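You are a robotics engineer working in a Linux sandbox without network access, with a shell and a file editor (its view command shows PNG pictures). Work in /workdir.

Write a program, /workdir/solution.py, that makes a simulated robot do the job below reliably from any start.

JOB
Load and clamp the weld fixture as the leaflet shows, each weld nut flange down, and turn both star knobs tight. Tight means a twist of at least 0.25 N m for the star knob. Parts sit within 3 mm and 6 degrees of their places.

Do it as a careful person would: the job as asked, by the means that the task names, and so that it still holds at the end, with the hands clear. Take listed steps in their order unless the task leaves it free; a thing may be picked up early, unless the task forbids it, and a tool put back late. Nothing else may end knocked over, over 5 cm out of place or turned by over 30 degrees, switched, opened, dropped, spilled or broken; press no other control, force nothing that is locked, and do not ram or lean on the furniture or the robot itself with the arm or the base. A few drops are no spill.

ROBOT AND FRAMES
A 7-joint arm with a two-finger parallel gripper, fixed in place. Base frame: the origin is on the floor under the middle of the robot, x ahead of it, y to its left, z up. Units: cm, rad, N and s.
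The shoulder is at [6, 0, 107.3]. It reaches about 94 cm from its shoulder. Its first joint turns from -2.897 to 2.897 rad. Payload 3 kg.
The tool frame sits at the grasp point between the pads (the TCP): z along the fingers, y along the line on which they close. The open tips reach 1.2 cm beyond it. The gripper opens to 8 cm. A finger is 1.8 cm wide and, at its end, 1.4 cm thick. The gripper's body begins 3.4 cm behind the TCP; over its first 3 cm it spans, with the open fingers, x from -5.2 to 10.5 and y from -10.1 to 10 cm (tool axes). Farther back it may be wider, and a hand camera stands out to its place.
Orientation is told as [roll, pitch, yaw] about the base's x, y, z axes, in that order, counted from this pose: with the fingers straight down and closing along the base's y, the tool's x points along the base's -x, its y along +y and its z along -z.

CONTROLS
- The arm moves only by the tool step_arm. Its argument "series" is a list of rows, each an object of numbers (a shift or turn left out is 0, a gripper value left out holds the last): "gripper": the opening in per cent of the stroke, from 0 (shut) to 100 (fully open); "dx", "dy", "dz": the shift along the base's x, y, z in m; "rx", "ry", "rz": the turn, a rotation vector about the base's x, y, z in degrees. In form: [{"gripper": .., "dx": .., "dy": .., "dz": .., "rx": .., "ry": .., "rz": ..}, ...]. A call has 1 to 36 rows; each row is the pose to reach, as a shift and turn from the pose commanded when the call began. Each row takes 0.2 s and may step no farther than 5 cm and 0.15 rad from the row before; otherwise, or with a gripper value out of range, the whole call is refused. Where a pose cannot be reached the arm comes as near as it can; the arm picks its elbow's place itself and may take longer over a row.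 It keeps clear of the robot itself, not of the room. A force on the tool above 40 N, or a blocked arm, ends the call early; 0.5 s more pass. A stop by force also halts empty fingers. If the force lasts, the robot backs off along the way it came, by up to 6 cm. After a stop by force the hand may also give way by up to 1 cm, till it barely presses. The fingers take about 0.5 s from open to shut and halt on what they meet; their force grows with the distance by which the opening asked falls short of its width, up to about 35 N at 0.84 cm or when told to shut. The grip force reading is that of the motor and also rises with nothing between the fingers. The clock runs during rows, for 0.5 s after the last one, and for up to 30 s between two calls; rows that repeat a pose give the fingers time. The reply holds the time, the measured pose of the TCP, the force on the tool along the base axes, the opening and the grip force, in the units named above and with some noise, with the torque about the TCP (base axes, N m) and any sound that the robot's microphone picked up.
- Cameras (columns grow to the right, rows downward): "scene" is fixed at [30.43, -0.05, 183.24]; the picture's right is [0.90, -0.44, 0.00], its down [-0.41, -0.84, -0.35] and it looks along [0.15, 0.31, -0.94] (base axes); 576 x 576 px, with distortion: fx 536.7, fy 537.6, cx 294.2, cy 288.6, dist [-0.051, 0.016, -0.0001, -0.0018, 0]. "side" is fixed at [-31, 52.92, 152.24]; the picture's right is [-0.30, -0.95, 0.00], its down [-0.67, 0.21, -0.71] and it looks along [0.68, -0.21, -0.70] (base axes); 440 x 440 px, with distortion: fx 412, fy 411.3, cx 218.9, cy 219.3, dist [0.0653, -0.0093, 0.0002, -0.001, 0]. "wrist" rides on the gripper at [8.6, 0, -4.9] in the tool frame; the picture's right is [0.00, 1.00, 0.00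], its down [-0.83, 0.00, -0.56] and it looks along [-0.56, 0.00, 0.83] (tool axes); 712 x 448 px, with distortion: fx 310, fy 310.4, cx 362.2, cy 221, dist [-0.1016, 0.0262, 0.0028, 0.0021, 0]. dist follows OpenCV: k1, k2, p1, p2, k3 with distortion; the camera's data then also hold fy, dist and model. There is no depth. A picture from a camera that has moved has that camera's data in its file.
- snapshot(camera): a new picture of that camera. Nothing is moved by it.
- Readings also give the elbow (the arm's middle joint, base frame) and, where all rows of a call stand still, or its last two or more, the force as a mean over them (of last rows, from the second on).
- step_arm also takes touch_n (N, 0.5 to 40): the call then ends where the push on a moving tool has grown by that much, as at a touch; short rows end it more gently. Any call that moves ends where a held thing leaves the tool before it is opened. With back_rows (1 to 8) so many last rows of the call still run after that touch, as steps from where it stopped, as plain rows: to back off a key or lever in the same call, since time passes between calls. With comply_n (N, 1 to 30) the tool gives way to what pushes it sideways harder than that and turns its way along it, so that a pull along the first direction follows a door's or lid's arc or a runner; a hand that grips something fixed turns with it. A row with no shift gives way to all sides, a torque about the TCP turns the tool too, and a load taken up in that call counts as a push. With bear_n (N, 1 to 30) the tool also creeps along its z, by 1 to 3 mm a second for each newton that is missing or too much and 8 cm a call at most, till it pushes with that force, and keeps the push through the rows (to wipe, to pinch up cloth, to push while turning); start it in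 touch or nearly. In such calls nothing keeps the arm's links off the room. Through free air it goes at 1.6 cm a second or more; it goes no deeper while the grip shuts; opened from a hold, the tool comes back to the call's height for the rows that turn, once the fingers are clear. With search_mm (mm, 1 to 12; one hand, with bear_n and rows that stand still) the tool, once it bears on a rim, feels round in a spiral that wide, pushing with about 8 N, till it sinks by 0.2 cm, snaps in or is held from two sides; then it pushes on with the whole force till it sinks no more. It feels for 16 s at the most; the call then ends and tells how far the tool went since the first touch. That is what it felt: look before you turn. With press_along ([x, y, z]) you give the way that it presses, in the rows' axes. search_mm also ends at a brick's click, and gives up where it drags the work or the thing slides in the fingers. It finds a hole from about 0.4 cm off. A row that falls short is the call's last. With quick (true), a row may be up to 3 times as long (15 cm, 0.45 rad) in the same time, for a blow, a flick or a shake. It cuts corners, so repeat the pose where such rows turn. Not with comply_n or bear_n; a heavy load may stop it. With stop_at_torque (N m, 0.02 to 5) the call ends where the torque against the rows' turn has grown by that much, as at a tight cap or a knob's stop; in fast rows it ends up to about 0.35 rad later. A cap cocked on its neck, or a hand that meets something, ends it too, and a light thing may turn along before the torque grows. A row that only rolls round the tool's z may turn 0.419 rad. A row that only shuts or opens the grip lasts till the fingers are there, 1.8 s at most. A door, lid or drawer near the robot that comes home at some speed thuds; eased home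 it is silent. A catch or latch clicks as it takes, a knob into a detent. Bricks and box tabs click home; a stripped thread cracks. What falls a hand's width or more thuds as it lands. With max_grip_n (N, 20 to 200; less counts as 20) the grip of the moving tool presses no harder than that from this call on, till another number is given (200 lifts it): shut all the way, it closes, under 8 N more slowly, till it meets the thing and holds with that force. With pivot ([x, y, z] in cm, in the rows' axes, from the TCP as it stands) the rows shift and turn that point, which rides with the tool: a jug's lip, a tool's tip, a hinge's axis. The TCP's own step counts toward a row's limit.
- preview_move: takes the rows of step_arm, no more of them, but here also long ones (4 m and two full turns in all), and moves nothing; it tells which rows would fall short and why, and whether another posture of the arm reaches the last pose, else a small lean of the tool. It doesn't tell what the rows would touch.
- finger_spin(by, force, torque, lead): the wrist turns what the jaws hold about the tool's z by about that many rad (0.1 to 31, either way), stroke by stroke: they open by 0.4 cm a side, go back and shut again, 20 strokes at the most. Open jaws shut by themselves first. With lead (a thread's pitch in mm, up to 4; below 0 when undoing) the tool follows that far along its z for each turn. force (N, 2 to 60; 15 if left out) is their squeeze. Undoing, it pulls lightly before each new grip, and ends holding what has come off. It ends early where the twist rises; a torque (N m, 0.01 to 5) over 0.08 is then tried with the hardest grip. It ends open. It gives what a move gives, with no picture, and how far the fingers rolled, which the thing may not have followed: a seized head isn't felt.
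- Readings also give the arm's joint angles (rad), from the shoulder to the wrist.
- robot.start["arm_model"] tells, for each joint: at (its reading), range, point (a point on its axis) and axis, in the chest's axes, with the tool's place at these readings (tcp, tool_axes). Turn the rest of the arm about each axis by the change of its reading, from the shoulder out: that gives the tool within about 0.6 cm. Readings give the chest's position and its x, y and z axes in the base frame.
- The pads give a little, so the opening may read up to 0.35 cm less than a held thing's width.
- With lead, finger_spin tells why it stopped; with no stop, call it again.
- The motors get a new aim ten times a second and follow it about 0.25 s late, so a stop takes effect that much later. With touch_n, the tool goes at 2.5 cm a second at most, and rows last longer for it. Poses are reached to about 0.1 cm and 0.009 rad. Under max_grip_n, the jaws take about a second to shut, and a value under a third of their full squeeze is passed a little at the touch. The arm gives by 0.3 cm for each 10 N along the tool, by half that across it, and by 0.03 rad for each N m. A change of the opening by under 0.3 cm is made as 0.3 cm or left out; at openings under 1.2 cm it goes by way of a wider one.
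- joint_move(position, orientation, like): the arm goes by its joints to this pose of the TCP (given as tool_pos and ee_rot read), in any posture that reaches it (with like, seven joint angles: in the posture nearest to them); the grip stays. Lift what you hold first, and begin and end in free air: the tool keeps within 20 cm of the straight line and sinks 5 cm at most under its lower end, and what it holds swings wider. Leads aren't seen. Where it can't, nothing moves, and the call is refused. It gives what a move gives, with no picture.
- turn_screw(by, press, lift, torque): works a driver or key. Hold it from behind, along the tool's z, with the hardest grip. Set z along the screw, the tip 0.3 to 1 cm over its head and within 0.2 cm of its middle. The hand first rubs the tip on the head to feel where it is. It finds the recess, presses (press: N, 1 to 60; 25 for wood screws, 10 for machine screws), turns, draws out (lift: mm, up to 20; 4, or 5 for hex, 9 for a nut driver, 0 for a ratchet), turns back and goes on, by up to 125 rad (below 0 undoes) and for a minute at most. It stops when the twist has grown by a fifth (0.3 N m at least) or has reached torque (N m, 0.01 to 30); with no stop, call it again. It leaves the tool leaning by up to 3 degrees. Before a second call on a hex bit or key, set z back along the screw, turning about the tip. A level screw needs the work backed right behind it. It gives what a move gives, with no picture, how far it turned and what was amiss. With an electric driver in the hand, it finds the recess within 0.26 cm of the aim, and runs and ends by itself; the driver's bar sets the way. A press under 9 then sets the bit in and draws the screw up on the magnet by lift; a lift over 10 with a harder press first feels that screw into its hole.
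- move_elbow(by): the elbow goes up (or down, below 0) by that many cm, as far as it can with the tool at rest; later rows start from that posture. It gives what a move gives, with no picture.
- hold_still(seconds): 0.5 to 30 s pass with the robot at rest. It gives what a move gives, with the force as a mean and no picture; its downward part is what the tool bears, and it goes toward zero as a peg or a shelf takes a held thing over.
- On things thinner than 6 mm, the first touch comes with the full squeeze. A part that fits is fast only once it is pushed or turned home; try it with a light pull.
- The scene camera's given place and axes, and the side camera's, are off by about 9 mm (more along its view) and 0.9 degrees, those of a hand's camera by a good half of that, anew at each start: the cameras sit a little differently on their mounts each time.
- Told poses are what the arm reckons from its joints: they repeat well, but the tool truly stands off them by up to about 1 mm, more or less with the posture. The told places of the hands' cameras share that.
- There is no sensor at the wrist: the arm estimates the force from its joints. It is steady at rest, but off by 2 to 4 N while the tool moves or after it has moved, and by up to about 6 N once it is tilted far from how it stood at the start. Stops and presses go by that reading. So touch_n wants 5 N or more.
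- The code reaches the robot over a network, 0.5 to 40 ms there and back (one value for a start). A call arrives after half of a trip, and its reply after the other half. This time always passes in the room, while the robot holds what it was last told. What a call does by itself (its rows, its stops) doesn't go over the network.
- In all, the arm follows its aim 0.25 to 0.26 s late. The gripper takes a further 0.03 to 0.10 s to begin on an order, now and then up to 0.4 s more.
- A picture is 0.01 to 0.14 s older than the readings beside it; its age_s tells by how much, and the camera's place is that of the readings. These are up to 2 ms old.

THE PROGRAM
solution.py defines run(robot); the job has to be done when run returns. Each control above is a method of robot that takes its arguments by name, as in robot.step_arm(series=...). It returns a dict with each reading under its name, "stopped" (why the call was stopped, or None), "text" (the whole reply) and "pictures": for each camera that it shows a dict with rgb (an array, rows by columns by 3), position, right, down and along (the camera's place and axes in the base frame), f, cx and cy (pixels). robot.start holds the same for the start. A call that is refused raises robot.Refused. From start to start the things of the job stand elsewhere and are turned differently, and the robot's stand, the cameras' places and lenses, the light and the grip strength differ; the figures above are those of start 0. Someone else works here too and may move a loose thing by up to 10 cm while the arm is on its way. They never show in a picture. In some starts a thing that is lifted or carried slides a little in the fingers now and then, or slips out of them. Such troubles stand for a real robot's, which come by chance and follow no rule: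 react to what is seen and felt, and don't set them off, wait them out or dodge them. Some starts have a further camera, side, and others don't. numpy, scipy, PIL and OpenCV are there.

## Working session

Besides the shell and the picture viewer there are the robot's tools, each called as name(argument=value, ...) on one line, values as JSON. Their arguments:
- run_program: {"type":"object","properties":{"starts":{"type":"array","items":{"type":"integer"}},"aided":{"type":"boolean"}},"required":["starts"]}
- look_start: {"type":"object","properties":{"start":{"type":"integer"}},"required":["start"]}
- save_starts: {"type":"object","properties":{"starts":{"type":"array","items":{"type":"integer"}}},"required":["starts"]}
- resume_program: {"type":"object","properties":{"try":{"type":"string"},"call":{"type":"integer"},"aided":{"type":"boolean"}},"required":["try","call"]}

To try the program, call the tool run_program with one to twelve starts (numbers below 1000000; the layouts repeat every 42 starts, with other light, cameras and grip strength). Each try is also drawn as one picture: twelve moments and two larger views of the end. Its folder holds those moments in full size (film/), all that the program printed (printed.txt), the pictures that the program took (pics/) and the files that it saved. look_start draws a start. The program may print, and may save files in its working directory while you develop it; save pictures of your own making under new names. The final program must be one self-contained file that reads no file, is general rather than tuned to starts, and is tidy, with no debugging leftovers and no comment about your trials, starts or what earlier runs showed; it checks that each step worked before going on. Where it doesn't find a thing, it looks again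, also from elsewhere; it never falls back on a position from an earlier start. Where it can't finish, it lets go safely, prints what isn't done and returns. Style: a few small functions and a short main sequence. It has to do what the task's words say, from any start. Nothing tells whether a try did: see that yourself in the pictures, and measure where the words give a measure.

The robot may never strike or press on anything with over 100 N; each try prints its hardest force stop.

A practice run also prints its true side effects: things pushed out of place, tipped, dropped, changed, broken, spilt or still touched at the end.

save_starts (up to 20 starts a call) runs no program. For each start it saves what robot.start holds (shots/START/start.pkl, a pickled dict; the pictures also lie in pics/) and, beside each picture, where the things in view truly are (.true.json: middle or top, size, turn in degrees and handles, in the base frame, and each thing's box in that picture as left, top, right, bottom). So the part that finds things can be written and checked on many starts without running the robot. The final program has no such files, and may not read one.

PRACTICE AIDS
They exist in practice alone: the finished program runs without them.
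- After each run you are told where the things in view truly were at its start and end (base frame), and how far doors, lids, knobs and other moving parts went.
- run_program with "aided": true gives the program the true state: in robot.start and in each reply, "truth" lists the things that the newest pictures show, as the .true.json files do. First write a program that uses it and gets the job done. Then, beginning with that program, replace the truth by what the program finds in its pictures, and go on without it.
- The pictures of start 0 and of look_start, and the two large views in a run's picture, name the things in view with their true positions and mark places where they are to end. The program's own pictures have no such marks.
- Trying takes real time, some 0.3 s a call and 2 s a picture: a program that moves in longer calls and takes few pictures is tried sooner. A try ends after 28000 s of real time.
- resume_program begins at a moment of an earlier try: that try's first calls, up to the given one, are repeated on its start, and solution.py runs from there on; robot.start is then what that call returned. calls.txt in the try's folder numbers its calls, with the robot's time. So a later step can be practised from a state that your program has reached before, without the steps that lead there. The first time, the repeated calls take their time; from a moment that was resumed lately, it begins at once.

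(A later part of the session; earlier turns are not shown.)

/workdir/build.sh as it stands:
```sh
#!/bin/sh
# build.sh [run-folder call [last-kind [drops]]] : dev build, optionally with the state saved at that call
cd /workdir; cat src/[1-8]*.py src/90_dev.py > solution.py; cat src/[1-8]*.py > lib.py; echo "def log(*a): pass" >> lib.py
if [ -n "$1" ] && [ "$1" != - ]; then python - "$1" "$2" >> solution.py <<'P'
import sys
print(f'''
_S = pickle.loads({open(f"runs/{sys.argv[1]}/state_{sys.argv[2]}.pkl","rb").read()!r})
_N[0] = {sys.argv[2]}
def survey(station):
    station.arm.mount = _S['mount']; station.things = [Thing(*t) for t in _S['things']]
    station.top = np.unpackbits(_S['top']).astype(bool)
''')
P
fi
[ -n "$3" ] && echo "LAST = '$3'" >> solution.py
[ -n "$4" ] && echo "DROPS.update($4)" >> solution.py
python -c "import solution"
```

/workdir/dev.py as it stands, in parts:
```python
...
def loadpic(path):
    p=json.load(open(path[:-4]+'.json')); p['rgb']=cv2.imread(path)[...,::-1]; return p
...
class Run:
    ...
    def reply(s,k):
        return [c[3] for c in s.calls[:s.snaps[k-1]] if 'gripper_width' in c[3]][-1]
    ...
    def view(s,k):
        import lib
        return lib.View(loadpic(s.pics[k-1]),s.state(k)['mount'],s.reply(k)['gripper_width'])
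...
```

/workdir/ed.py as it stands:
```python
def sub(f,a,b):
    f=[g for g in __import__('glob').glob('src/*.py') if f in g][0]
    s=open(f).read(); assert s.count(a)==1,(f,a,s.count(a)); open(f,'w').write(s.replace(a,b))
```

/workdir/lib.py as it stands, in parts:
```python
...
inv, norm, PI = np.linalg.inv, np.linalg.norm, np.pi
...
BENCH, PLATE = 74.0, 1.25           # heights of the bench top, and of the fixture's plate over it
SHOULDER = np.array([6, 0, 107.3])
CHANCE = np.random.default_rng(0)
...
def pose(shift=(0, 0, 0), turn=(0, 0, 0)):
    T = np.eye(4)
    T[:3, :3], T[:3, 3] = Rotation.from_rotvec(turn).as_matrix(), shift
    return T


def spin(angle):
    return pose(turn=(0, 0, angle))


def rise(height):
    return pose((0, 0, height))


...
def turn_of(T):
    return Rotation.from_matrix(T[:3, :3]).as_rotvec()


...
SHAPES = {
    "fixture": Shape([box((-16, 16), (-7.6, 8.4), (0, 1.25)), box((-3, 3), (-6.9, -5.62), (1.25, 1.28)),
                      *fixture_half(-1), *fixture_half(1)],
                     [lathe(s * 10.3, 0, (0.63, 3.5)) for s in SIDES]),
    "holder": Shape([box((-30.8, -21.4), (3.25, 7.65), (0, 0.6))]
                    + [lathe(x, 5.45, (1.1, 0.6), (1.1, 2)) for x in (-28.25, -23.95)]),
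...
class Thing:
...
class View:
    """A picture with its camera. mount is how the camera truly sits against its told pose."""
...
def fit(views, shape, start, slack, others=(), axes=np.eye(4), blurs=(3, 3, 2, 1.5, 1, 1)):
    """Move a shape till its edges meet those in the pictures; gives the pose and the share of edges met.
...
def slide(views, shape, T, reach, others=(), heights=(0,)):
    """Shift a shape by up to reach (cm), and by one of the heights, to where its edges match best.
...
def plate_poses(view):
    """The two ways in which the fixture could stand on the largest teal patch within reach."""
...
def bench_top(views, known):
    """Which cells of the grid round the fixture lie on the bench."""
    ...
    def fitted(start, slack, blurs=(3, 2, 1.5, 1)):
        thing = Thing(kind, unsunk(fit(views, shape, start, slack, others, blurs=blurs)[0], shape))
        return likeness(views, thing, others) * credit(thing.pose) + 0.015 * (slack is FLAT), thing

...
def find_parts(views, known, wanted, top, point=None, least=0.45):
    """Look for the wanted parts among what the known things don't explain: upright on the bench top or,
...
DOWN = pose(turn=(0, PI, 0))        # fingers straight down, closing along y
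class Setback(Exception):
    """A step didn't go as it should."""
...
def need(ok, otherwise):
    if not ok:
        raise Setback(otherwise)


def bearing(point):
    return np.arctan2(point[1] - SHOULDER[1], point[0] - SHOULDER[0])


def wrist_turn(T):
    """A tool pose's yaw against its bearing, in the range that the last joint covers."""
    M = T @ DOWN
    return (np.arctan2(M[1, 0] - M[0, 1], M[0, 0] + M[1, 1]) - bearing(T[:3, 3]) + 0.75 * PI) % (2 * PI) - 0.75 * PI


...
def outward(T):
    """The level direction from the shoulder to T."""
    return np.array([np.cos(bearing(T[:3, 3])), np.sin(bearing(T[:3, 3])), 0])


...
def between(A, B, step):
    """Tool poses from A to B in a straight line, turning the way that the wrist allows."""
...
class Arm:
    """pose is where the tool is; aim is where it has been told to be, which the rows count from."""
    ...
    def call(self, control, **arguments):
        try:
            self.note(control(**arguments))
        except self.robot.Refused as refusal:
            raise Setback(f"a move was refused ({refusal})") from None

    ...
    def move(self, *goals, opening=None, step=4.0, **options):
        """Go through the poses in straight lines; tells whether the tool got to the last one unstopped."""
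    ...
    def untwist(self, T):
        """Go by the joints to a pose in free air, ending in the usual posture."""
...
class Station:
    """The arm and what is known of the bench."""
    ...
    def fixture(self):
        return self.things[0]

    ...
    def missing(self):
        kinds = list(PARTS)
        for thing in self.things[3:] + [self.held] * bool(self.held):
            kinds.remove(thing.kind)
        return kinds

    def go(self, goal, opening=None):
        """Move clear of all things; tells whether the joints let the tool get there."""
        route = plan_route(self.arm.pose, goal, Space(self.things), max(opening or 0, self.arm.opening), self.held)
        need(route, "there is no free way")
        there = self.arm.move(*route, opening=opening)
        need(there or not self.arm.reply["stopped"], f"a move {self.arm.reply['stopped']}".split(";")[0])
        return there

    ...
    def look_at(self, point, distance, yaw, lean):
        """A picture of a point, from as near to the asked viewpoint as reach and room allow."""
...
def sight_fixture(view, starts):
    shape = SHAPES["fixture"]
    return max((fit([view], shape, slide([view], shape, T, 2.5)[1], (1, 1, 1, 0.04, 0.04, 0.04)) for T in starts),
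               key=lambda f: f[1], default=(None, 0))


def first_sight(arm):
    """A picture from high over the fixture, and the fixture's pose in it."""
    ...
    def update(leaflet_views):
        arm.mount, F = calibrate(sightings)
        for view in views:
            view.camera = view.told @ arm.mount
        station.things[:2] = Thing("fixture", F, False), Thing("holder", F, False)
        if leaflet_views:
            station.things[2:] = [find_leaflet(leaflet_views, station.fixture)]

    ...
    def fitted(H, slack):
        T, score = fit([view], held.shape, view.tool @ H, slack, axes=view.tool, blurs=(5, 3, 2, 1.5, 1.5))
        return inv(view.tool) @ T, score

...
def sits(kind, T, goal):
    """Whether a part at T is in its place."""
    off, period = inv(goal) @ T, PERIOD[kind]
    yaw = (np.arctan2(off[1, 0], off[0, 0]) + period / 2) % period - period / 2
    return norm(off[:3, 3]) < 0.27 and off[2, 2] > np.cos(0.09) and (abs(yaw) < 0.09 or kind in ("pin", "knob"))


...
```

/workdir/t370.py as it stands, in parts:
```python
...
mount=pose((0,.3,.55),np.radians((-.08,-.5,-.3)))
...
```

```bash
cd /workdir && cat dev.py; for f in runs/0{2,3,4}*/log.txt; do awk -v f=$f '$2=="====="{k=$3} $2=="inhand"{l=$0; gsub(/[\[\]]/,""); if ($11 > $6 + ($6*0.3<0.17?$6*0.3:0.17)) {print f,k,l; getline; getline; print "      ",$0}}' $f; done | tail -120
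```

```text
import json,cv2,numpy as np,pickle,glob,os
def loadpic(path):
    p=json.load(open(path[:-4]+'.json')); p['rgb']=cv2.imread(path)[...,::-1]; return p
def draw(view,items,z=2,roi=None):
    x0,y0,x1,y1=roi or (0,0,view.rgb.shape[1],view.rgb.shape[0])
    im=cv2.resize(view.rgb[y0:y1,x0:x1].astype(np.uint8),None,fx=z,fy=z,interpolation=cv2.INTER_CUBIC)[...,::-1].copy()
    for shape,T,*txt in items:
        P=view.edges(shape,T)[0]
        if not len(P): continue
        uv=(view.project(P)-[x0,y0]+.5)*z-.5
        for q in uv: cv2.circle(im,(int(round(q[0])),int(round(q[1]))),int(z>2),(255,0,255),-1)
        if txt: cv2.putText(im,txt[0],(int(uv[:,0].min()),int(uv[:,1].min())-3),0,.5,(0,255,255))
    return im
def tile(ims,cols):
    h=max(i.shape[0] for i in ims); w=max(i.shape[1] for i in ims)
    ims=[cv2.copyMakeBorder(i,0,h-i.shape[0],0,w-i.shape[1],0) for i in ims]; ims+=[ims[0]*0]*(-len(ims)%cols)
    return np.vstack([np.hstack(ims[i:i+cols]) for i in range(0,len(ims),cols)])
class Run:
    """pictures, states and calls of a run"""
    def __init__(s,name):
        s.d=glob.glob(f'runs/{name}')[0]; s.calls=pickle.load(open(s.d+'/calls.pkl','rb'))
        s.pics=[f for f in sorted(glob.glob(s.d+'/pics/*_wrist.png'),key=lambda f:int(os.path.basename(f).split('_')[0])) if '/000_' not in f]
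        s.snaps=[i for i,c in enumerate(s.calls) if c[1]=='snapshot']; s.pics=s.pics[-len(s.snaps):]
        s.states={int(f.split('_')[-1][:-4]):f for f in glob.glob(s.d+'/state_*.pkl')}
        s.log=open(s.d+'/log.txt').read().splitlines()
    def state(s,k):
        import lib
        n=s.calls[s.snaps[k-1]][0]; S=pickle.load(open(s.states[max([a for a in s.states if a<n] or [min(s.states)])],'rb'))
        S['things']=[lib.Thing(*t) for t in S['things']]; S['top']=np.unpackbits(S['top']).astype(bool); return S
    def reply(s,k):
        return [c[3] for c in s.calls[:s.snaps[k-1]] if 'gripper_width' in c[3]][-1]
    def truth(s,k):
        return [c[3]['truth'] for c in s.calls[:s.snaps[k-1]+1] if 'truth' in c[3]][-1]
    def view(s,k):
        import lib
        return lib.View(loadpic(s.pics[k-1]),s.state(k)['mount'],s.reply(k)['gripper_width'])
def crop(v,items,point,z=4,w=70,h=60):
    u=v.project([point])[0].astype(int); u=np.clip(u,[w,h],[712-w,448-h]); return draw(v,items,z,(u[0]-w,u[1]-h,u[0]+w,u[1]+h))
runs/027_start37/log.txt pin 50/17 inhand [0.00 0.07 0.01] 0.53 [-0.08 0.07 0.17] -2.73 0.75 [0.52 0.00 0.87]
       51/17 insert [0.09 0.04 1.85] 1.10 stopped in row 22: the force on the tool changed by as much as was ask
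runs/027_start37/log.txt nut 138/39 inhand [0.01 0.04 0.02] 0.26 [0.02 0.03 0.29] -0.41 0.90 [-0.01 0.00 1.00]
       139/39 insert [0.01 0.06 1.06] 1.61 stopped in row 15: the force on the tool changed by as much as was ask
runs/027_start37/log.txt bracket 205/56 inhand [0.02 0.04 0.06] 0.29 [-0.36 -0.01 0.29] -1.91 0.55 [0.04 0.00 -0.40]
       206/56 insert [0.07 0.08 0.99] 4.18 stopped in row 21: the force on the tool changed by as much as was ask
runs/027_start37/log.txt cleat 262/70 inhand [-0.01 0.03 -0.01] 0.29 [0.37 0.00 0.06] 13.32 0.80 [-0.80 0.00 0.35]
       263/70 insert [-0.00 0.08 1.40] 3.54 stopped in row 22: the force on the tool changed by as much as was ask
runs/027_start37/log.txt knob 297/79 inhand [0.01 -0.01 0.01] 0.07 [0.06 0.03 0.38] -0.41 0.63 [0.02 0.00 0.93]
       298/79 insert [0.16 0.03 0.70] 3.28 stopped in row 13: the force on the tool changed by as much as was ask
runs/027_start37/log.txt knob 385/82 inhand [0.03 0.01 0.06] 0.24 [0.06 0.03 0.06] -1.48 0.59 [0.02 0.00 0.87]
       386/82 insert [0.10 -0.02 0.75] 3.30 stopped in row 11: the force on the tool changed by as much as was ask
runs/028_start20/log.txt pillar 186/51 inhand [-0.01 0.00 -0.00] 0.08 [0.01 0.01 0.63] 0.10 0.61 [0.02 0.00 0.77]
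       187/51 insert [0.01 0.04 -0.03] 3.59 stopped in row 30: the force on the tool changed by as much as was ask
runs/028_start20/log.txt doubler 198/54 inhand [-0.01 -0.00 0.07] 0.32 [-0.05 0.01 0.25] -0.26 0.65 [-0.03 0.00 1.01]
       199/54 insert [-0.00 -0.05 -0.03] 4.15 stopped in row 25: the force on the tool changed by as much as was ask
runs/028_start20/log.txt nut 251/67 inhand [0.01 0.01 0.01] 0.38 [0.03 0.01 0.31] -0.14 0.82 [0.05 0.00 1.02]
       252/67 insert [-0.06 0.06 -0.11] 1.60 stopped in row 20: the force on the tool changed by as much as was ask
runs/028_start20/log.txt nut 263/70 inhand [0.05 0.01 0.08] 0.50 [0.08 0.01 0.08] -0.48 0.84 [-0.03 0.00 1.01]
       264/70 insert [0.07 0.03 -0.04] 1.63 stopped in row 20: the force on the tool changed by as much as was ask
runs/028_start20/log.txt nut 275/73 inhand [0.03 0.01 0.07] 0.45 [0.07 0.01 0.09] -0.12 0.83 [0.03 0.00 1.01]
       276/73 insert [0.02 0.06 -0.05] 1.63 stopped in row 19: the force on the tool changed by as much as was ask
runs/028_start20/log.txt strap 372/96 inhand [0.06 0.01 0.07] 0.52 [0.04 0.01 0.15] -0.44 0.84 [0.04 -0.00 0.87]
       373/96 insert [0.03 0.04 -0.08] 1.96 stopped in row 20: the force on the tool changed by as much as was ask
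runs/028_start34/log.txt pin 97/29 inhand [-0.01 0.04 -0.01] 0.37 [0.24 0.05 0.02] -1.83 0.65 [-0.07 0.00 1.02]
       98/29 insert [0.07 0.03 0.08] 1.12 stopped in row 30: the force on the tool changed by as much as was ask
runs/028_start34/log.txt nut 250/69 inhand [0.05 0.05 0.07] 0.59 [0.07 0.05 0.08] -0.22 0.78 [0.00 0.00 0.93]
       251/69 insert [0.02 0.05 -0.04] 1.63 stopped in row 18: the force on the tool changed by as much as was ask
runs/028_start38/log.txt strap 251/65 inhand [0.02 0.02 0.03] 0.45 [0.29 0.01 0.01] 0.46 0.86 [0.16 -0.00 0.89]
       252/65 insert [-0.07 0.00 2.55] 1.95 stopped in row 11: the force on the tool changed by as much as was ask
runs/028_start38/log.txt strap 280/72 inhand [-0.00 0.03 0.01] 0.21 [0.07 0.01 0.28] -0.64 0.80 [-0.07 -0.00 0.91]
       281/72 insert [0.06 0.04 0.09] 1.95 stopped in row 20: the force on the tool changed by as much as was ask
runs/028_start38/log.txt knob 381/78 inhand [0.06 0.02 0.05] 0.54 [0.06 0.01 0.02] -1.75 0.77 [0.05 0.00 0.92]
       382/78 insert [-0.09 -0.01 0.79] 3.30 stopped in row 11: the force on the tool changed by as much as was ask
runs/028_start39/log.txt strap 269/69 inhand [0.04 0.05 0.06] 0.38 [0.06 0.06 0.22] 0.28 0.84 [0.18 -0.00 0.86]
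       270/69 insert [0.02 0.04 0.02] 1.94 stopped in row 21: the force on the tool changed by as much as was ask
runs/028_start40/log.txt pin 51/17 inhand [0.04 -0.03 0.05] 0.25 [0.10 -0.01 0.08] -0.00 0.60 [-0.02 0.00 1.00]
       52/17 insert [-0.06 0.03 1.68] 1.12 stopped in row 23: the force on the tool changed by as much as was ask
runs/028_start41/log.txt bracket 188/48 inhand [0.04 0.02 0.08] 0.41 [0.16 0.01 0.04] -0.03 0.58 [-0.01 0.00 -0.41]
       189/48 insert [0.05 -0.03 0.06] 4.18 stopped in row 23: the force on the tool changed by as much as was ask
runs/029_start52/log.txt bracket 245/64 inhand [0.05 0.03 0.07] 0.28 [0.02 0.03 0.27] -0.73 0.64 [0.02 0.00 -0.41]
       246/64 insert [0.01 0.01 0.05] 4.16 stopped in row 25: the force on the tool changed by as much as was ask
runs/029_start56/log.txt strap 410/113 inhand [-0.00 -0.00 0.02] 0.25 [-0.05 0.03 0.41] 0.39 0.82 [0.06 -0.00 0.85]
       411/113 insert [-0.03 0.03 2.16] 1.98 stopped in row 12: the force on the tool changed by as much as was ask
runs/029_start67/log.txt knob 371/74 inhand [0.07 0.03 0.08] 0.49 [0.02 0.02 0.11] -1.20 0.68 [0.04 0.00 0.95]
       372/74 insert [0.05 -0.03 0.81] 3.30 stopped in row 11: the force on the tool changed by as much as was ask
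runs/029_start73/log.txt doubler 110/32 inhand [0.07 0.01 0.04] 0.30 [0.17 0.01 0.03] 0.21 0.46 [-0.04 0.00 1.03]
       111/32 insert [-0.06 0.03 1.14] 4.14 stopped in row 20: the force on the tool changed by as much as was ask
runs/029_start73/log.txt nut 188/51 inhand [0.01 0.04 0.02] 0.12 [0.05 0.01 0.51] 0.66 0.87 [0.04 0.00 0.99]
       189/51 insert [0.03 0.02 0.03] 1.59 stopped in row 21: the force on the tool changed by as much as was ask
runs/029_start82/log.txt pin 49/17 inhand [-0.05 0.01 -0.05] 0.62 [-0.12 0.01 -0.06] -0.77 0.84 [0.05 0.00 0.97]
       50/17 insert [-0.02 0.00 0.13] 1.16 stopped in row 29: the force on the tool changed by as much as was ask
runs/029_start82/log.txt doubler 131/37 inhand [-0.03 0.00 0.02] 0.32 [-0.41 -0.04 0.37] -1.81 0.52 [-0.02 0.00 0.98]
       132/37 insert [-0.01 0.00 1.41] 4.17 stopped in row 20: the force on the tool changed by as much as was ask
runs/029_start82/log.txt nut 227/61 inhand [-0.01 0.00 -0.02] 0.24 [-0.07 -0.01 0.27] -0.91 0.74 [0.03 0.00 0.88]
       228/61 insert [-0.04 0.05 1.07] 1.67 stopped in row 15: the force on the tool changed by as much as was ask
runs/029_start82/log.txt bracket 257/68 inhand [0.03 0.01 0.06] 0.31 [0.17 0.02 0.03] -0.34 0.66 [-0.00 0.00 -0.38]
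       258/68 insert [-0.05 0.05 1.20] 4.18 stopped in row 20: the force on the tool changed by as much as was ask
runs/029_start82/log.txt strap 298/77 inhand [0.01 0.00 0.09] 0.49 [-0.28 -0.01 0.30] -0.53 0.82 [-0.07 -0.00 0.89]
       299/77 insert [0.01 0.01 2.14] 1.97 stopped in row 13: the force on the tool changed by as much as was ask
runs/029_start83/log.txt nut 113/32 inhand [0.00 0.02 -0.00] 0.35 [-0.01 0.01 0.37] -0.10 0.81 [0.04 0.00 0.97]
       114/32 insert [0.01 0.01 -0.08] 1.65 stopped in row 20: the force on the tool changed by as much as was ask
runs/029_start83/log.txt cleat 206/54 inhand [-0.01 0.01 0.02] 0.50 [-0.43 0.01 0.37] 1.25 0.74 [-0.75 0.00 0.28]
       207/54 insert [-0.04 0.03 0.81] 3.57 stopped in row 25: the force on the tool changed by as much as was ask
runs/031_start42/log.txt pin 93/31 inhand [0.02 0.01 0.02] 0.26 [-0.06 0.02 -0.07] -7.07 0.64 [-0.03 0.00 0.98]
       94/31 insert [-0.10 0.04 0.55] 1.12 stopped in row 29: the force on the tool changed by as much as was ask
runs/031_start45/log.txt pin 136/37 inhand [-0.03 0.01 -0.05] 0.45 [-0.01 0.00 -0.09] 0.42 0.64 [-0.00 0.00 1.08]
       137/37 insert [-0.05 0.01 1.65] 1.12 stopped in row 22: the force on the tool changed by as much as was ask
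runs/032_start42/log.txt strap 655/35 inhand [0.04 0.03 0.07] 0.44 [0.23 0.03 0.06] 0.07 0.81 [0.05 -0.00 0.88]
       656/35 insert [0.06 0.09 0.01] 1.95 stopped in row 20: the force on the tool changed by as much as was ask
runs/033_start45/log.txt doubler 357/44 inhand [-0.01 -0.01 0.04] 0.26 [0.01 0.02 0.28] -2.22 0.43 [-0.07 0.00 1.01]
       358/44 insert [0.09 -0.01 1.07] 4.15 stopped in row 20: the force on the tool changed by as much as was ask
runs/033_start45/log.txt doubler 444/63 inhand [0.03 0.02 0.06] 0.25 [0.36 -0.00 -0.00] 0.21 0.35 [-0.04 0.00 1.04]
       445/63 insert [0.02 0.06 1.71] 4.15 stopped in row 18: the force on the tool changed by as much as was ask
runs/035_start101/log.txt pillar 78/23 inhand [0.01 -0.06 0.03] 0.25 [0.06 0.03 0.58] 0.03 0.67 [0.05 0.00 0.81]
       79/23 insert [0.03 0.04 1.68] 3.58 stopped in row 23: the force on the tool changed by as much as was ask
runs/035_start102/log.txt block 61/20 inhand [0.00 0.01 0.00] 0.26 [-0.04 0.01 0.70] -0.33 0.72 [0.00 0.00 0.69]
       62/20 insert [-0.05 0.03 2.44] 2.97 stopped in row 23: the force on the tool changed by as much as was ask
runs/035_start102/log.txt strap 250/65 inhand [0.05 0.02 0.10] 0.25 [-0.20 0.01 0.43] -0.99 0.82 [-0.13 -0.00 0.85]
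       251/65 insert [0.01 0.02 -0.15] 1.98 stopped in row 21: the force on the tool changed by as much as was ask
runs/035_start106/log.txt nut 183/49 inhand [-0.01 0.04 -0.01] 0.26 [0.01 0.03 0.33] -0.63 0.77 [0.05 0.00 1.03]
       184/49 insert [-0.04 0.00 -0.03] 1.60 stopped in row 20: the force on the tool changed by as much as was ask
runs/035_start107/log.txt block 69/20 inhand [0.02 0.02 0.01] 0.29 [0.07 0.02 0.45] 1.90 0.69 [-0.05 0.00 0.63]
       70/20 insert [0.04 0.04 2.68] 2.98 stopped in row 22: the force on the tool changed by as much as was ask
runs/035_start108/log.txt pin 55/17 inhand [0.05 0.03 0.03] 0.48 [0.20 0.01 -0.03] -1.93 0.63 [-0.10 0.00 0.96]
       56/17 insert [0.05 0.01 1.94] 1.15 stopped in row 23: the force on the tool changed by as much as was ask
runs/035_start108/log.txt knob 280/71 inhand [-0.07 -0.01 -0.10] 0.30 [-0.08 0.02 -0.16] -0.68 0.72 [-0.07 0.00 1.03]
       281/71 insert [0.03 0.08 0.74] 3.33 stopped in row 12: the force on the tool changed by as much as was ask
runs/036_start131/log.txt nut 326/86 inhand [0.06 0.05 0.09] 0.61 [0.04 0.05 0.13] 0.14 0.84 [0.01 0.00 0.95]
       327/86 insert [0.05 0.00 -0.05] 1.66 stopped in row 19: the force on the tool changed by as much as was ask
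runs/036_start153/log.txt nut 439/111 inhand [0.01 -0.02 0.01] 0.21 [-0.34 0.01 0.38] -2.25 0.75 [-0.07 0.00 1.02]
       440/111 insert [-0.15 0.07 1.03] 1.61 stopped in row 16: the force on the tool changed by as much as was ask
runs/046_start322/log.txt nut 135/40 inhand [0.03 0.02 0.05] 0.56 [0.07 0.01 0.10] 3.78 0.83 [-0.02 0.00 0.91]
       136/40 insert [0.02 0.02 -0.03] 1.64 stopped in row 19: the force on the tool changed by as much as was ask
runs/046_start324/log.txt strap 272/72 inhand [0.01 0.01 0.06] 0.37 [-0.03 0.02 0.24] 0.52 0.81 [0.07 -0.00 0.90]
       273/72 insert [0.01 0.05 -0.06] 1.96 stopped in row 21: the force on the tool changed by as much as was ask
runs/046_start325/log.txt pillar 108/31 inhand [0.07 0.04 0.05] 0.23 [0.02 0.00 0.41] 0.15 0.57 [-0.02 0.00 0.82]
       109/31 insert [0.08 0.06 1.64] 3.59 stopped in row 22: the force on the tool changed by as much as was ask
runs/046_start325/log.txt doubler 222/57 inhand [0.01 0.00 0.02] 0.38 [0.23 0.01 0.04] 0.21 0.52 [-0.01 0.00 0.94]
       223/57 insert [0.11 0.09 1.55] 4.16 stopped in row 20: the force on the tool changed by as much as was ask
runs/046_start327/log.txt pin 52/17 inhand [0.02 0.01 0.03] 0.46 [0.05 0.01 0.33] 0.68 0.83 [0.02 0.00 0.87]
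       53/17 insert [0.01 0.02 1.59] 1.12 stopped in row 24: the force on the tool changed by as much as was ask
runs/046_start327/log.txt block 66/20 inhand [0.01 0.03 -0.00] 0.33 [0.06 0.03 0.46] 1.20 0.75 [-0.03 0.00 0.69]
       67/20 insert [-0.13 0.04 2.54] 2.98 stopped in row 23: the force on the tool changed by as much as was ask
runs/046_start327/log.txt nut 150/40 inhand [0.01 -0.00 0.01] 0.23 [-0.03 0.01 0.34] 0.45 0.89 [0.02 0.00 1.03]
       151/40 insert [-0.02 -0.02 -0.00] 1.58 stopped in row 20: the force on the tool changed by as much as was ask
runs/046_start327/log.txt strap 289/72 inhand [0.04 0.02 0.12] 0.65 [-0.00 0.02 0.18] -0.53 0.83 [-0.05 -0.00 0.86]
       290/72 insert [-0.06 -0.03 -0.02] 1.95 stopped in row 19: the force on the tool changed by as much as was ask
runs/046_start328/log.txt bracket 216/56 inhand [0.04 0.03 0.06] 0.25 [-0.39 -0.05 0.36] -2.00 0.58 [0.03 0.00 -0.42]
       217/56 insert [0.01 -0.00 0.91] 4.19 stopped in row 23: the force on the tool changed by as much as was ask
runs/046_start329/log.txt bracket 212/56 inhand [-0.00 0.04 0.00] 0.24 [0.22 0.04 0.04] 0.25 0.58 [0.02 0.00 -0.45]
       213/56 insert [0.03 0.06 0.08] 4.17 stopped in row 24: the force on the tool changed by as much as was ask
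runs/046_start329/log.txt strap 281/72 inhand [-0.01 0.01 0.06] 0.58 [-0.21 0.03 0.21] 0.27 0.78 [-0.03 -0.00 0.87]
       282/72 insert [-0.01 0.06 2.16] 1.95 stopped in row 13: the force on the tool changed by as much as was ask
runs/047_start104/log.txt pin 47/17 inhand [-0.02 0.00 0.00] 0.48 [-0.21 0.00 0.02] -1.92 0.75 [0.02 0.00 1.00]
       48/17 insert [0.00 0.00 0.12] 1.15 stopped in row 30: the force on the tool changed by as much as was ask
runs/047_start104/log.txt cleat 218/58 inhand [0.00 -0.01 0.02] 0.66 [0.26 -0.01 -0.07] -1.56 0.89 [-0.76 0.00 0.21]
       219/58 insert [-0.07 -0.01 1.20] 3.58 stopped in row 23: the force on the tool changed by as much as was ask
runs/047_start108/log.txt pin 55/17 inhand [0.00 0.04 0.01] 0.36 [0.19 0.01 0.02] -2.59 0.62 [-0.08 0.00 0.98]
       56/17 insert [-0.02 0.07 2.01] 1.15 stopped in row 23: the force on the tool changed by as much as was ask
```

```bash
cd /workdir && cp lib.py solution.py && cat >> solution.py <<'E'
def run(robot):
    arm = Arm(robot)
    def show(tag):
        r = arm.reply
        print(tag, r['t'], np.round(r['tool_pos'],2), np.round(r['ee_rot'],3), 'q', r['joint angles'], 'el', r['elbow'], 'F', r['wrist_force'], r['gripper_width'], r['stopped'], flush=True)
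    print(robot.start.get('arm_model'))
    show('start')
    def prev(tag, G):
        path = between(arm.pose, G, 2)[:36]
        steps = [np.r_[(T - arm.pose)[:3, 3] / 100, np.degrees(turn_of(T @ inv(arm.pose)))] for T in path]
        rows = [dict(zip(("dx", "dy", "dz", "rx", "ry", "rz"), step.tolist())) for step in steps]
        r = robot.preview_move(series=rows); print(tag, len(rows), {k: v for k, v in r.items() if k != 'pictures'})
    P = arm.pose
    up = pose(P[:3, 3]) @ spin(wrist_turn(P) + bearing(P[:3, 3])) @ DOWN
    prev('rise', rise(15) @ P)
    prev('rise out', pose(8 * outward(P)) @ rise(15) @ P)
    prev('rise upright', rise(15) @ up)
    prev('rise out upright', pose(8 * outward(P)) @ rise(15) @ up)
    print(arm.move(rise(15) @ P)); show('rise'); print(arm.reply['text'])
    print(arm.move(rise(15) @ up)); show('upright'); print(arm.reply['text'])
    print(arm.move(pose(8 * outward(P)) @ rise(15) @ up)); show('out upright'); print(arm.reply['text'])
E
cat > tsight.py <<'E'
"""first-sight fits from disturbed starts"""
import sys,glob,json,time,cv2,numpy as np,lib
from lib import *
from dev import loadpic
shape=SHAPES['fixture']
def old(view,starts): return sight_fixture(view,starts)
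def new(view,starts):
    fits=[]
    for T in starts:
        for z in (0,-0.8,0.8):
            U=slide([view],shape,rise(z)@T,2.5)[1]
            fits.append(fit([view],shape,U,(1,1,1,.04,.04,.04),blurs=(4,4,3,3,2,1.5,1,1)))
    return max(fits,key=lambda f:f[1])
def new2(view,starts):
    best=max((fit([view], shape, slide([view], shape, T, 2.5, heights=np.arange(-3,4)/2)[1], (1, 1, 1, 0.04, 0.04, 0.04)) for T in starts),key=lambda f:f[1])
    for n in CHANCE.normal(0,(.2,.2,.5,.03,.03,.01),(12,6)):
        T=best[0]@pose(n[:3],n[3:])
        best=max(best,fit([view],shape,slide([view],shape,T,1)[1],(1,1,1,.04,.04,.04)),key=lambda f:f[1])
    return best
for d in ['runs/048_start334','runs/041_start309','runs/039_start256','runs/037_start233','runs/048_start350','runs/048_start365','runs/046_start328','runs/037_start219']:
    p=loadpic(sorted(glob.glob(d+'/pics/*wrist.png'))[1]); rng=np.random.default_rng(1); out={}
    for k in range(8):
        m=np.eye(4) if k==0 else pose(rng.normal(0,(.35,.35,.7)),rng.normal(0,.009,3))
        v=View(p,m,8); st=plate_poses(v)
        for f in (old,new,new2):
            t=time.time(); out.setdefault(f.__name__,[]).append(f(v,st)[1]); out[f.__name__+'t']=[time.time()-t]
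    print(d,flush=True)
    for k in ('old','new','new2'): print('  ',k,' '.join(f'{s:.2f}' for s in out[k]),f'{out[k+"t"][0]:.1f}s',flush=True)
E
OMP_NUM_THREADS=1 nohup python tsight.py > sight.txt 2>&1 &
for f in runs/0{2,3,4}*/log.txt; do awk -v f=$f '$2=="====="{k=$3} $2=="inhand"&&k=="cleat"{print substr(f,6,12),$3,$4,$5,$6,$7,$8,$9,$10,$11}' $f; done | tail -50
```

```text
035_start102 [0.01 0.01 0.03] 0.76 [-0.01 0.01 0.04] -0.52 0.77
035_start102 [-0.05 0.02 0.03] 0.68 [-0.10 0.02 0.06] -0.26 0.71
035_start103 [0.01 0.06 0.02] 0.73 [0.02 0.06 0.03] 0.36 0.73
035_start103 [0.02 0.05 0.01] 0.87 [0.03 0.00 0.02] 0.35 0.93
035_start104 [0.00 -0.00 0.00] 0.81 [0.01 -0.00 0.00] 0.12 0.81
035_start104 [-0.02 -0.01 -0.02] 0.82 [-0.05 -0.01 -0.01] -0.02 0.84
035_start105 [-0.01 0.01 0.04] 0.68 [-0.06 0.01 0.07] -0.54 0.70
035_start105 [-0.02 0.02 0.00] 0.66 [-0.06 0.02 0.02] -0.45 0.67
035_start106 [0.00 0.01 0.02] 0.79 [-0.02 0.01 0.03] -0.14 0.81
035_start106 [-0.01 0.04 0.04] 0.82 [-0.02 0.04 0.04] 0.28 0.83
035_start107 [-0.00 0.02 -0.00] 0.76 [-0.38 0.02 0.37] 2.10 0.81
035_start107 [-0.03 0.02 -0.02] 0.76 [-0.06 0.02 -0.01] -0.30 0.77
035_start108 [-0.01 0.03 -0.01] 0.81 [-0.02 0.03 -0.00] 0.45 0.80
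035_start108 [-0.02 0.04 0.00] 0.91 [-0.05 0.02 -0.01] -0.57 0.92
035_start109 [0.00 -0.00 0.00] 0.78 [0.42 -0.02 0.51] 13.96 0.78
035_start109 [0.01 -0.01 0.01] 0.76 [0.44 -0.02 0.51] 14.18 0.79
035_start110 [0.00 -0.00 -0.02] 0.77 [-0.26 0.01 0.46] 7.67 0.80
035_start110 [-0.02 0.04 0.01] 0.69 [-0.05 0.04 0.03] -0.43 0.70
036_start131 [0.02 0.05 0.05] 0.72 [0.03 0.05 0.05] 0.08 0.72
036_start131 [0.02 0.05 0.04] 0.70 [0.03 0.05 0.04] 0.17 0.70
036_start135 [-0.00 0.04 0.01] 0.80 [-0.02 0.04 0.02] -0.10 0.80
036_start135 [0.01 0.04 0.03] 0.78 [0.00 0.04 0.03] -0.33 0.79
036_start140 [0.01 0.04 0.06] 0.84 [0.00 0.04 0.07] 0.07 0.85
036_start140 [-0.00 0.03 0.04] 0.82 [-0.02 0.02 0.02] -0.65 0.86
036_start146 [-0.01 0.02 0.01] 0.84 [-0.01 0.02 0.01] 0.73 0.84
036_start146 [0.01 0.03 0.03] 0.91 [0.02 0.01 0.01] -0.27 0.91
036_start153 [-0.02 0.01 0.02] 0.77 [-0.04 0.01 0.03] -0.12 0.78
036_start153 [0.03 0.02 0.03] 0.86 [0.03 0.00 0.06] 0.57 0.90
036_start160 [0.00 0.01 -0.00] 0.72 [0.51 0.03 0.50] 14.99 0.73
036_start160 [0.03 0.01 0.03] 0.79 [0.04 0.01 0.04] 0.44 0.81
046_start318 [0.01 0.02 0.04] 0.81 [0.03 0.02 0.03] 0.65 0.83
046_start318 [-0.03 0.03 -0.01] 0.89 [-0.06 0.02 -0.03] -0.79 0.95
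046_start320 [0.01 0.01 0.01] 0.93 [0.01 0.00 0.02] 0.15 0.93
046_start320 [0.02 0.00 0.00] 0.87 [0.03 0.00 -0.00] 0.05 0.87
046_start322 [0.01 0.01 0.02] 0.81 [-0.00 0.01 0.02] -0.35 0.82
046_start322 [-0.01 0.04 0.01] 0.89 [-0.01 0.00 0.13] 12.20 0.94
046_start324 [-0.02 0.03 -0.01] 0.68 [-0.44 -0.02 0.35] 1.51 0.76
046_start324 [-0.01 0.04 0.01] 0.79 [-0.02 0.04 0.01] -0.12 0.79
046_start325 [0.03 0.01 0.00] 0.86 [0.04 0.01 -0.00] -0.16 0.86
046_start325 [-0.00 0.01 -0.00] 0.87 [-0.03 0.01 -0.02] -1.48 0.76
046_start327 [-0.00 -0.00 0.01] 0.87 [-0.00 -0.00 0.00] -0.19 0.87
046_start327 [0.03 0.03 0.05] 0.79 [0.05 0.02 0.04] -0.08 0.83
046_start328 [0.02 0.01 0.04] 0.74 [0.01 0.01 0.04] -0.19 0.75
046_start328 [-0.01 0.01 -0.00] 0.82 [-0.03 0.01 0.00] -0.12 0.83
046_start329 [0.01 0.04 0.06] 0.76 [-0.01 0.03 0.07] -0.10 0.77
046_start329 [0.04 0.02 0.05] 0.69 [0.08 0.01 0.06] 0.61 0.76
047_start104 [-0.03 -0.00 0.01] 0.81 [-0.06 -0.00 0.03] -0.21 0.83
047_start104 [0.00 -0.01 0.02] 0.66 [0.26 -0.01 -0.07] -1.56 0.89
047_start108 [0.01 0.02 0.03] 0.77 [0.02 0.02 0.02] 1.07 0.77
047_start108 [0.01 -0.00 0.04] 0.87 [-0.02 0.02 0.03] -0.50 0.91
```

resume_program(try="runs/048_start370", call=226)

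```text
start 370: the program ran to its end; ended at 543 s after 7 calls; force stops 0; side effects: none; picture: runs/050_start370/film.png
truly, at the start (base frame, cm): backing block middle [13.5, 66.2, 76.0], turned 2.0 degrees; hinge pillar middle [27.0, 37.3, 74.9], turned 132.0 degrees; door stay bracket middle [58.8, 8.2, 75.9], turned -42.0 degrees; pilot pin middle [37.0, 70.9, 76.5], turned 150.0 degrees; hinge doubler middle [9.8, 41.3, 74.7], turned -119.0 degrees; angle cleat middle [61.8, 16.3, 75.2], turned -74.0 degrees; clamp strap middle [72.9, 20.3, 74.6], turned 171.0 degrees; pilot pin middle [36.4, 77.9, 76.5], turned 128.0 degrees; hinge doubler middle [9.5, 58.4, 74.7], turned -78.0 degrees; angle cleat middle [53.6, 18.4, 75.2], turned -30.0 degrees; clamp strap middle [31.2, 21.5, 74.6], turned -149.0 degrees; weld nut middle [4.8, 47.5, 74.5], turned 100.0 degrees; weld nut middle [20.6, 65.7, 74.5], turned -154.0 degrees; weld nut middle [23.6, 70.5, 74.5], turned 42.0 degrees; weld nut middle [20.2, 31.6, 74.5], turned -169.0 degrees; star knob middle [48.5, 14.6, 75.0], turned 68.0 degrees
truly, at the end (base frame, cm): backing block middle [40.0, 39.9, 77.4], turned -45.0 degrees; hinge pillar middle [40.0, 40.0, 77.2], turned 135.0 degrees; door stay bracket middle [40.0, 40.0, 79.0], turned -45.0 degrees; pilot pin middle [32.7, 47.2, 78.3], turned 105.0 degrees; hinge doubler middle [35.9, 44.1, 77.8], turned 135.0 degrees; angle cleat middle [61.8, 16.3, 75.2], turned -74.0 degrees; clamp strap middle [72.9, 20.3, 74.6], turned 171.0 degrees; pilot pin middle [47.2, 32.7, 78.3], turned 66.0 degrees; hinge doubler middle [44.1, 35.8, 77.8], turned -45.0 degrees; angle cleat middle [27.4, 34.1, 75.2], turned -119.0 degrees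; clamp strap middle [31.2, 21.5, 74.6], turned -149.0 degrees; weld nut middle [43.0, 36.9, 79.0], turned 75.0 degrees; weld nut middle [45.1, 34.7, 79.0], turned 135.0 degrees; weld nut middle [37.0, 43.0, 79.0], turned 76.0 degrees; weld nut middle [34.9, 45.1, 79.0], turned -166.0 degrees; star knob middle [48.5, 14.6, 75.0], turned 68.0 degrees
: joint 1 at its end (1 is at the shoulder); short by 1.8 cm and 0.035 rad; another posture of the arm reaches the last pose)', 'would fall short': 'row 1, 2, 3, 4, 5, 6, 7, 8, 9 (row 1: joint 1 at its end (1 is at the shoulder); short by 1.8 cm and 0.035 rad; another posture of the arm reaches the last pose)'}
False
rise 542.0 [24.99 35.78 88.49] [ 0.002 -0.405 -0.499] q [2.861, 0.442, -1.566, 2.684, 0.089, 0.543, 1.698] el [-4.69, 11.69, 135.8] F [1.2, 0.1, 1.7] 7.99 None
t: 542.0
tool_pos: [24.99, 35.78, 88.49]
ee_rot: [0.002, -0.405, -0.499]
wrist_force: [1.2, 0.1, 1.7]
ft_torque: [0.05, 0.35, -0.08]
gripper_width: 7.99
gripper_force: 0.2
joint angles: [2.861, 0.442, -1.566, 2.684, 0.089, 0.543, 1.698]
elbow: [-4.69, 11.69, 135.8]
out of reach, approached as far as the arm can: row 1 (row 1: joint 1 at its end (1 is at the shoulder); short by 3.7 cm and 0.0 rad)
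joints allow a turn about the tool's z of: [0.0, -5.585]
chest position: [0.02, -0.01, 107.31]
chest axes: [[1.0, 0.0, 0.0], [0.0, 1.0, 0.0], [0.0, 0.0, 1.0]]
False
upright 542.7 [24.98 35.77 88.48] [ 0.002 -0.405 -0.499] q [2.861, 0.442, -1.566, 2.684, 0.089, 0.543, 1.698] el [-4.71, 11.7, 135.91] F [1.2, 0.1, 1.7] 7.99 None
t: 542.7
tool_pos: [24.98, 35.77, 88.48]
ee_rot: [0.002, -0.405, -0.499]
wrist_force: [1.2, 0.1, 1.7]
ft_torque: [0.04, 0.35, -0.08]
gripper_width: 7.99
gripper_force: 0.1
joint angles: [2.861, 0.442, -1.566, 2.684, 0.089, 0.543, 1.698]
elbow: [-4.71, 11.7, 135.91]
out of reach, approached as far as the arm can: row 1 (row 1: joint 1 at its end (1 is at the shoulder); short by 3.7 cm and 0.105 rad)
joints allow a turn about the tool's z of: [0.0, -5.585]
chest position: [0.02, -0.01, 107.31]
chest axes: [[1.0, 0.0, 0.0], [0.0, 1.0, 0.0], [0.0, 0.0, 1.0]]
False
out upright 543.4 [25.1  35.86 88.59] [ 0.002 -0.405 -0.499] q [2.859, 0.442, -1.567, 2.681, 0.087, 0.545, 1.696] el [-4.71, 11.7, 135.91] F [0.7, 0.8, 1.7] 7.99 None
t: 543.4
tool_pos: [25.1, 35.86, 88.59]
ee_rot: [0.002, -0.405, -0.499]
wrist_force: [0.7, 0.8, 1.7]
ft_torque: [0.02, 0.12, -0.03]
gripper_width: 7.99
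gripper_force: 0.0
joint angles: [2.859, 0.442, -1.567, 2.681, 0.087, 0.545, 1.696]
elbow: [-4.71, 11.7, 135.91]
out of reach, approached as far as the arm can: row 1 (row 1: joint 1 at its end (1 is at the shoulder); short by 3.2 cm and 0.07 rad)
joints allow a turn about the tool's z of: [0.0, -5.585]
chest position: [0.02, -0.01, 107.31]
chest axes: [[1.0, 0.0, 0.0], [0.0, 1.0, 0.0], [0.0, 0.0, 1.0]]
```

```bash
cd /workdir && cp final_c.py solution.py; cat sight.txt
```

```text
runs/048_start334
   old 0.51 0.53 0.52 0.51 0.55 0.51 0.58 0.57 0.3s
   new 0.67 0.67 0.67 0.67 0.66 0.67 0.67 0.67 0.8s
   new2 0.67 0.67 0.67 0.67 0.67 0.67 0.67 0.67 1.4s
runs/041_start309
   old 0.60 0.60 0.60 0.60 0.60 0.60 0.60 0.60 0.2s
   new 0.60 0.60 0.60 0.60 0.60 0.60 0.60 0.60 0.8s
   new2 0.60 0.60 0.60 0.60 0.60 0.60 0.60 0.60 1.5s
runs/039_start256
   old 0.64 0.64 0.64 0.64 0.64 0.64 0.64 0.64 0.3s
   new 0.64 0.64 0.64 0.64 0.64 0.64 0.64 0.64 0.8s
   new2 0.64 0.64 0.64 0.64 0.64 0.64 0.64 0.64 1.4s
runs/037_start233
   old 0.66 0.66 0.66 0.66 0.66 0.66 0.66 0.66 0.3s
   new 0.66 0.66 0.66 0.66 0.66 0.66 0.66 0.66 0.8s
   new2 0.66 0.66 0.66 0.66 0.66 0.66 0.66 0.66 1.3s
runs/048_start350
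   old 0.67 0.67 0.67 0.66 0.67 0.67 0.67 0.67 0.3s
   new 0.67 0.67 0.67 0.67 0.67 0.67 0.67 0.67 0.8s
   new2 0.67 0.67 0.67 0.67 0.67 0.67 0.67 0.67 1.3s
runs/048_start365
   old 0.68 0.68 0.68 0.67 0.68 0.68 0.68 0.68 0.2s
   new 0.68 0.68 0.68 0.68 0.68 0.68 0.68 0.68 0.7s
   new2 0.68 0.68 0.68 0.68 0.68 0.68 0.68 0.68 1.3s
runs/046_start328
   old 0.67 0.67 0.67 0.67 0.67 0.67 0.67 0.67 0.2s
   new 0.67 0.67 0.67 0.67 0.67 0.67 0.67 0.67 0.6s
   new2 0.67 0.67 0.67 0.67 0.67 0.67 0.67 0.67 1.2s
```

```bash
cd /workdir && cp -r src src_c && cat > e1.py <<'E'
from ed import sub
sub('40','''    def travel(self, goal, opening=None):
        """Go to a pose, by way of a fresh posture if the present one won't do."""
        if self.arm.twisted and not self.held or not self.go(goal, opening):
            high = pose(SHOULDER + 48 * outward(self.arm.pose), turn_of(self.arm.pose))
            self.go(high)
            need(self.arm.pose[2, 3] > BENCH + 20, "the arm can't get up")
            self.arm.untwist(high)
            need(self.go(goal, opening), "the arm doesn't reach")
''','''    def unwind(self):
        """Go up into free air and take a fresh posture. Moving the elbow frees a joint that is at its end."""
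        arm = self.arm
        high = pose(SHOULDER + 48 * outward(arm.pose), turn_of(arm.pose))
        for by in (-6, -6, 20):
            self.go(high)
            if arm.pose[2, 3] > BENCH + 20:
                return arm.untwist(high)
            arm.call(arm.robot.move_elbow, by=by)
            log('note elbow', by, arm.reply["joint angles"], arm.pose[:3, 3])
        raise Setback("the arm can't get up")

    def travel(self, goal, opening=None):
        """Go to a pose, by way of a fresh posture if the present one won't do."""
        if self.arm.twisted and not self.held or not self.go(goal, opening):
            self.unwind()
            need(self.go(goal, opening), "the arm doesn't reach")
''')
sub('40','''    return max((fit([view], shape, slide([view], shape, T, 2.5)[1], (1, 1, 1, 0.04, 0.04, 0.04)) for T in starts),
               key=lambda f: f[1], default=(None, 0))
''','''    starts = [slide([view], shape, rise(z) @ T, 2.5)[1] for T in starts for z in (0, -0.8, 0.8, -1.6, 1.6)]
    return max((fit([view], shape, T, (1, 1, 1, 0.04, 0.04, 0.04), blurs=(4, 4, 3, 3, 2, 1.5, 1, 1)) for T in starts),
               key=lambda f: f[1], default=(None, 0))
''')
sub('40','''def first_sight(arm):
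    """A picture from high over the fixture, and the fixture's pose in it."""''','''def first_sights(arm):
    """Pictures from high over the fixture, each with the fixture's pose in it."""''')
sub('40','''    arm.move(rise(max(0, 108 - arm.pose[2, 3])) @ arm.pose, opening=8)
    for spot in spots:
''','''    for spot in spots:
        arm.move(rise(max(0, 108 - arm.pose[2, 3])) @ arm.pose, opening=8)
''')
sub('40','''        if score > 0.5:
            return view, inv(view.camera) @ T
    raise Setback("the fixture is not to be seen")


def survey(station):
    """Look over the bench, work out how the camera sits, and find the fixture, the leaflet and the parts."""
    arm, sightings = station.arm, [first_sight(station.arm)]
    views = [sightings[0][0]]
''','''        if score > 0.45:
            yield view, inv(view.camera) @ T


def look_round(station, first):
    """Look over the bench and work out how the camera sits. Gives the views, or None if they don't agree."""
    arm, sightings, views = station.arm, [first], [first[0]]
''')
sub('40','''        if score > 0.5:
            sightings.append((views[-1], inv(views[-1].camera) @ T))
            update(None)
    update(views)
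    station.top = bench_top(views, station.things)
    station.things += find_parts(views, station.things, station.missing(), station.top)
    log('mount', arm.mount[:3, 3], np.degrees(turn_of(arm.mount)), 'F', station.fixture.pose[:3, 3], len(sightings), 'missing', station.missing())
''','''        if score > 0.45:
            sightings.append((views[-1], inv(views[-1].camera) @ T))
            update(None)
    update(views)
    agreeing = [view for view, seen in sightings if norm((view.camera @ seen - station.fixture.pose)[:3, 3]) < 0.3]
    log('agree', [norm((view.camera @ seen - station.fixture.pose)[:3, 3]) for view, seen in sightings])
    return views if sum(view in agreeing for view in views[1:4]) >= 2 else None


def survey(station):
    """Find the fixture, the leaflet and the parts."""
    views = next(filter(None, (look_round(station, first) for first in first_sights(station.arm))), None)
    need(views, "the fixture is not to be seen")
    station.top = bench_top(views, station.things)
    station.things += find_parts(views, station.things, station.missing(), station.top)
    log('mount', station.arm.mount[:3, 3], np.degrees(turn_of(station.arm.mount)), 'F', station.fixture.pose[:3, 3], 'missing', station.missing())
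''')
sub('40','''    slid = max((fitted(pose((x, 0, z), (0, tip, 0)) @ held.pose, (0.1, 0.05, 0.1, 0.003, 0.05, 0.003))
                for x in (0, -0.4, 0.4) for z in (0, 0.4, 0.8) for tip in (0, -0.2, 0.2)), key=lambda f: f[1])
''','''    tipping_by = 0.01 if held.kind == "cleat" else 0.2      # a held cleat's edges don't tell a tip from a shift
    slid = max((fitted(pose((x, 0, z), (0, tip, 0)) @ held.pose, (0.1, 0.05, 0.1, 0.003, tipping_by / 4, 0.003))
                for x in (0, -0.4, 0.4) for z in (0, 0.4, 0.8) for tip in (0, -tipping_by, tipping_by)),
               key=lambda f: f[1])
''')
E
python e1.py && sed -i 's/tipping_by/sway/g' src/40_job.py && ./build.sh && python t370.py && cp lib.py solution.py && cat >> solution.py <<'E'
def log(*a): print(*a)
def run(robot):
    st = Station(robot); arm = st.arm
    F = pose((39.98, 40.07, 74), (0, 0, -PI / 4))
    st.things = [Thing('fixture', F, False), Thing('holder', F, False), Thing('leaflet', F @ pose((0, 18, 0)), False)]
    st.unwind()
    print(arm.reply['text'])
    st.look_at(np.array([27.4, 34.1, 74]), 25, 0.2, -0.05)
    print(arm.reply['text'])
E
cat > tcal.py <<'E'
"""the survey on the saved pictures of many runs"""
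import sys,glob,time,numpy as np,lib
from lib import *
from dev import loadpic
lib.find_leaflet=lambda v,f: Thing('leaflet',f.pose,False)
L=[]; lib.log=lambda *a: L.append(a)
class A: mount=np.eye(4)
for a in sys.argv[1:]:
  for d in sorted(glob.glob(f'runs/{a}*')):
    ps=sorted(glob.glob(d+'/pics/*wrist.png'))[1:13]; t0=time.time()
    st=Station.__new__(Station); st.arm=A(); st.things=[]; it=iter(ps[1:])
    st.look_at=lambda *a: View(loadpic(next(it)),st.arm.mount,8)
    v=View(loadpic(ps[0]),opening=8); T,s=sight_fixture(v,plate_poses(v))
    ok=look_round(st,(v,inv(v.camera)@T)); m=st.arm.mount
    print(d[5:],bool(ok),f'{s:.2f}',' '.join(f'{x:.2f}' for x in L[-1][1]),m[:3,3].round(2),np.degrees(turn_of(m)).round(2),st.fixture.pose[:3,3].round(2),f'{time.time()-t0:.0f}s',flush=True)
E
OMP_NUM_THREADS=1 nohup python tcal.py 048 046 041 039 037 > cal_new.txt 2>&1 &
```

```text
inhand [0.01 0.03 0.03] 0.67 [-0.02 0.01 0.05] -0.02 0.69 [-0.77 0.00 0.30]
232 tip [-0.00357419 -0.02072342  0.00189213]
inhand [0.03 0.03 0.05] 0.60 [0.02 0.02 0.09] 0.56 0.63 [-0.77 0.03 0.33]
238 tip [-0.01023713 -0.04116705  0.00599223]
inhand [0.00 -0.06 0.01] 0.18 [-0.32 -0.01 -0.02] 0.58 0.55 [-0.74 0.06 0.38]
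244 tip [-0.01130593  0.53957957  0.00239851]
```

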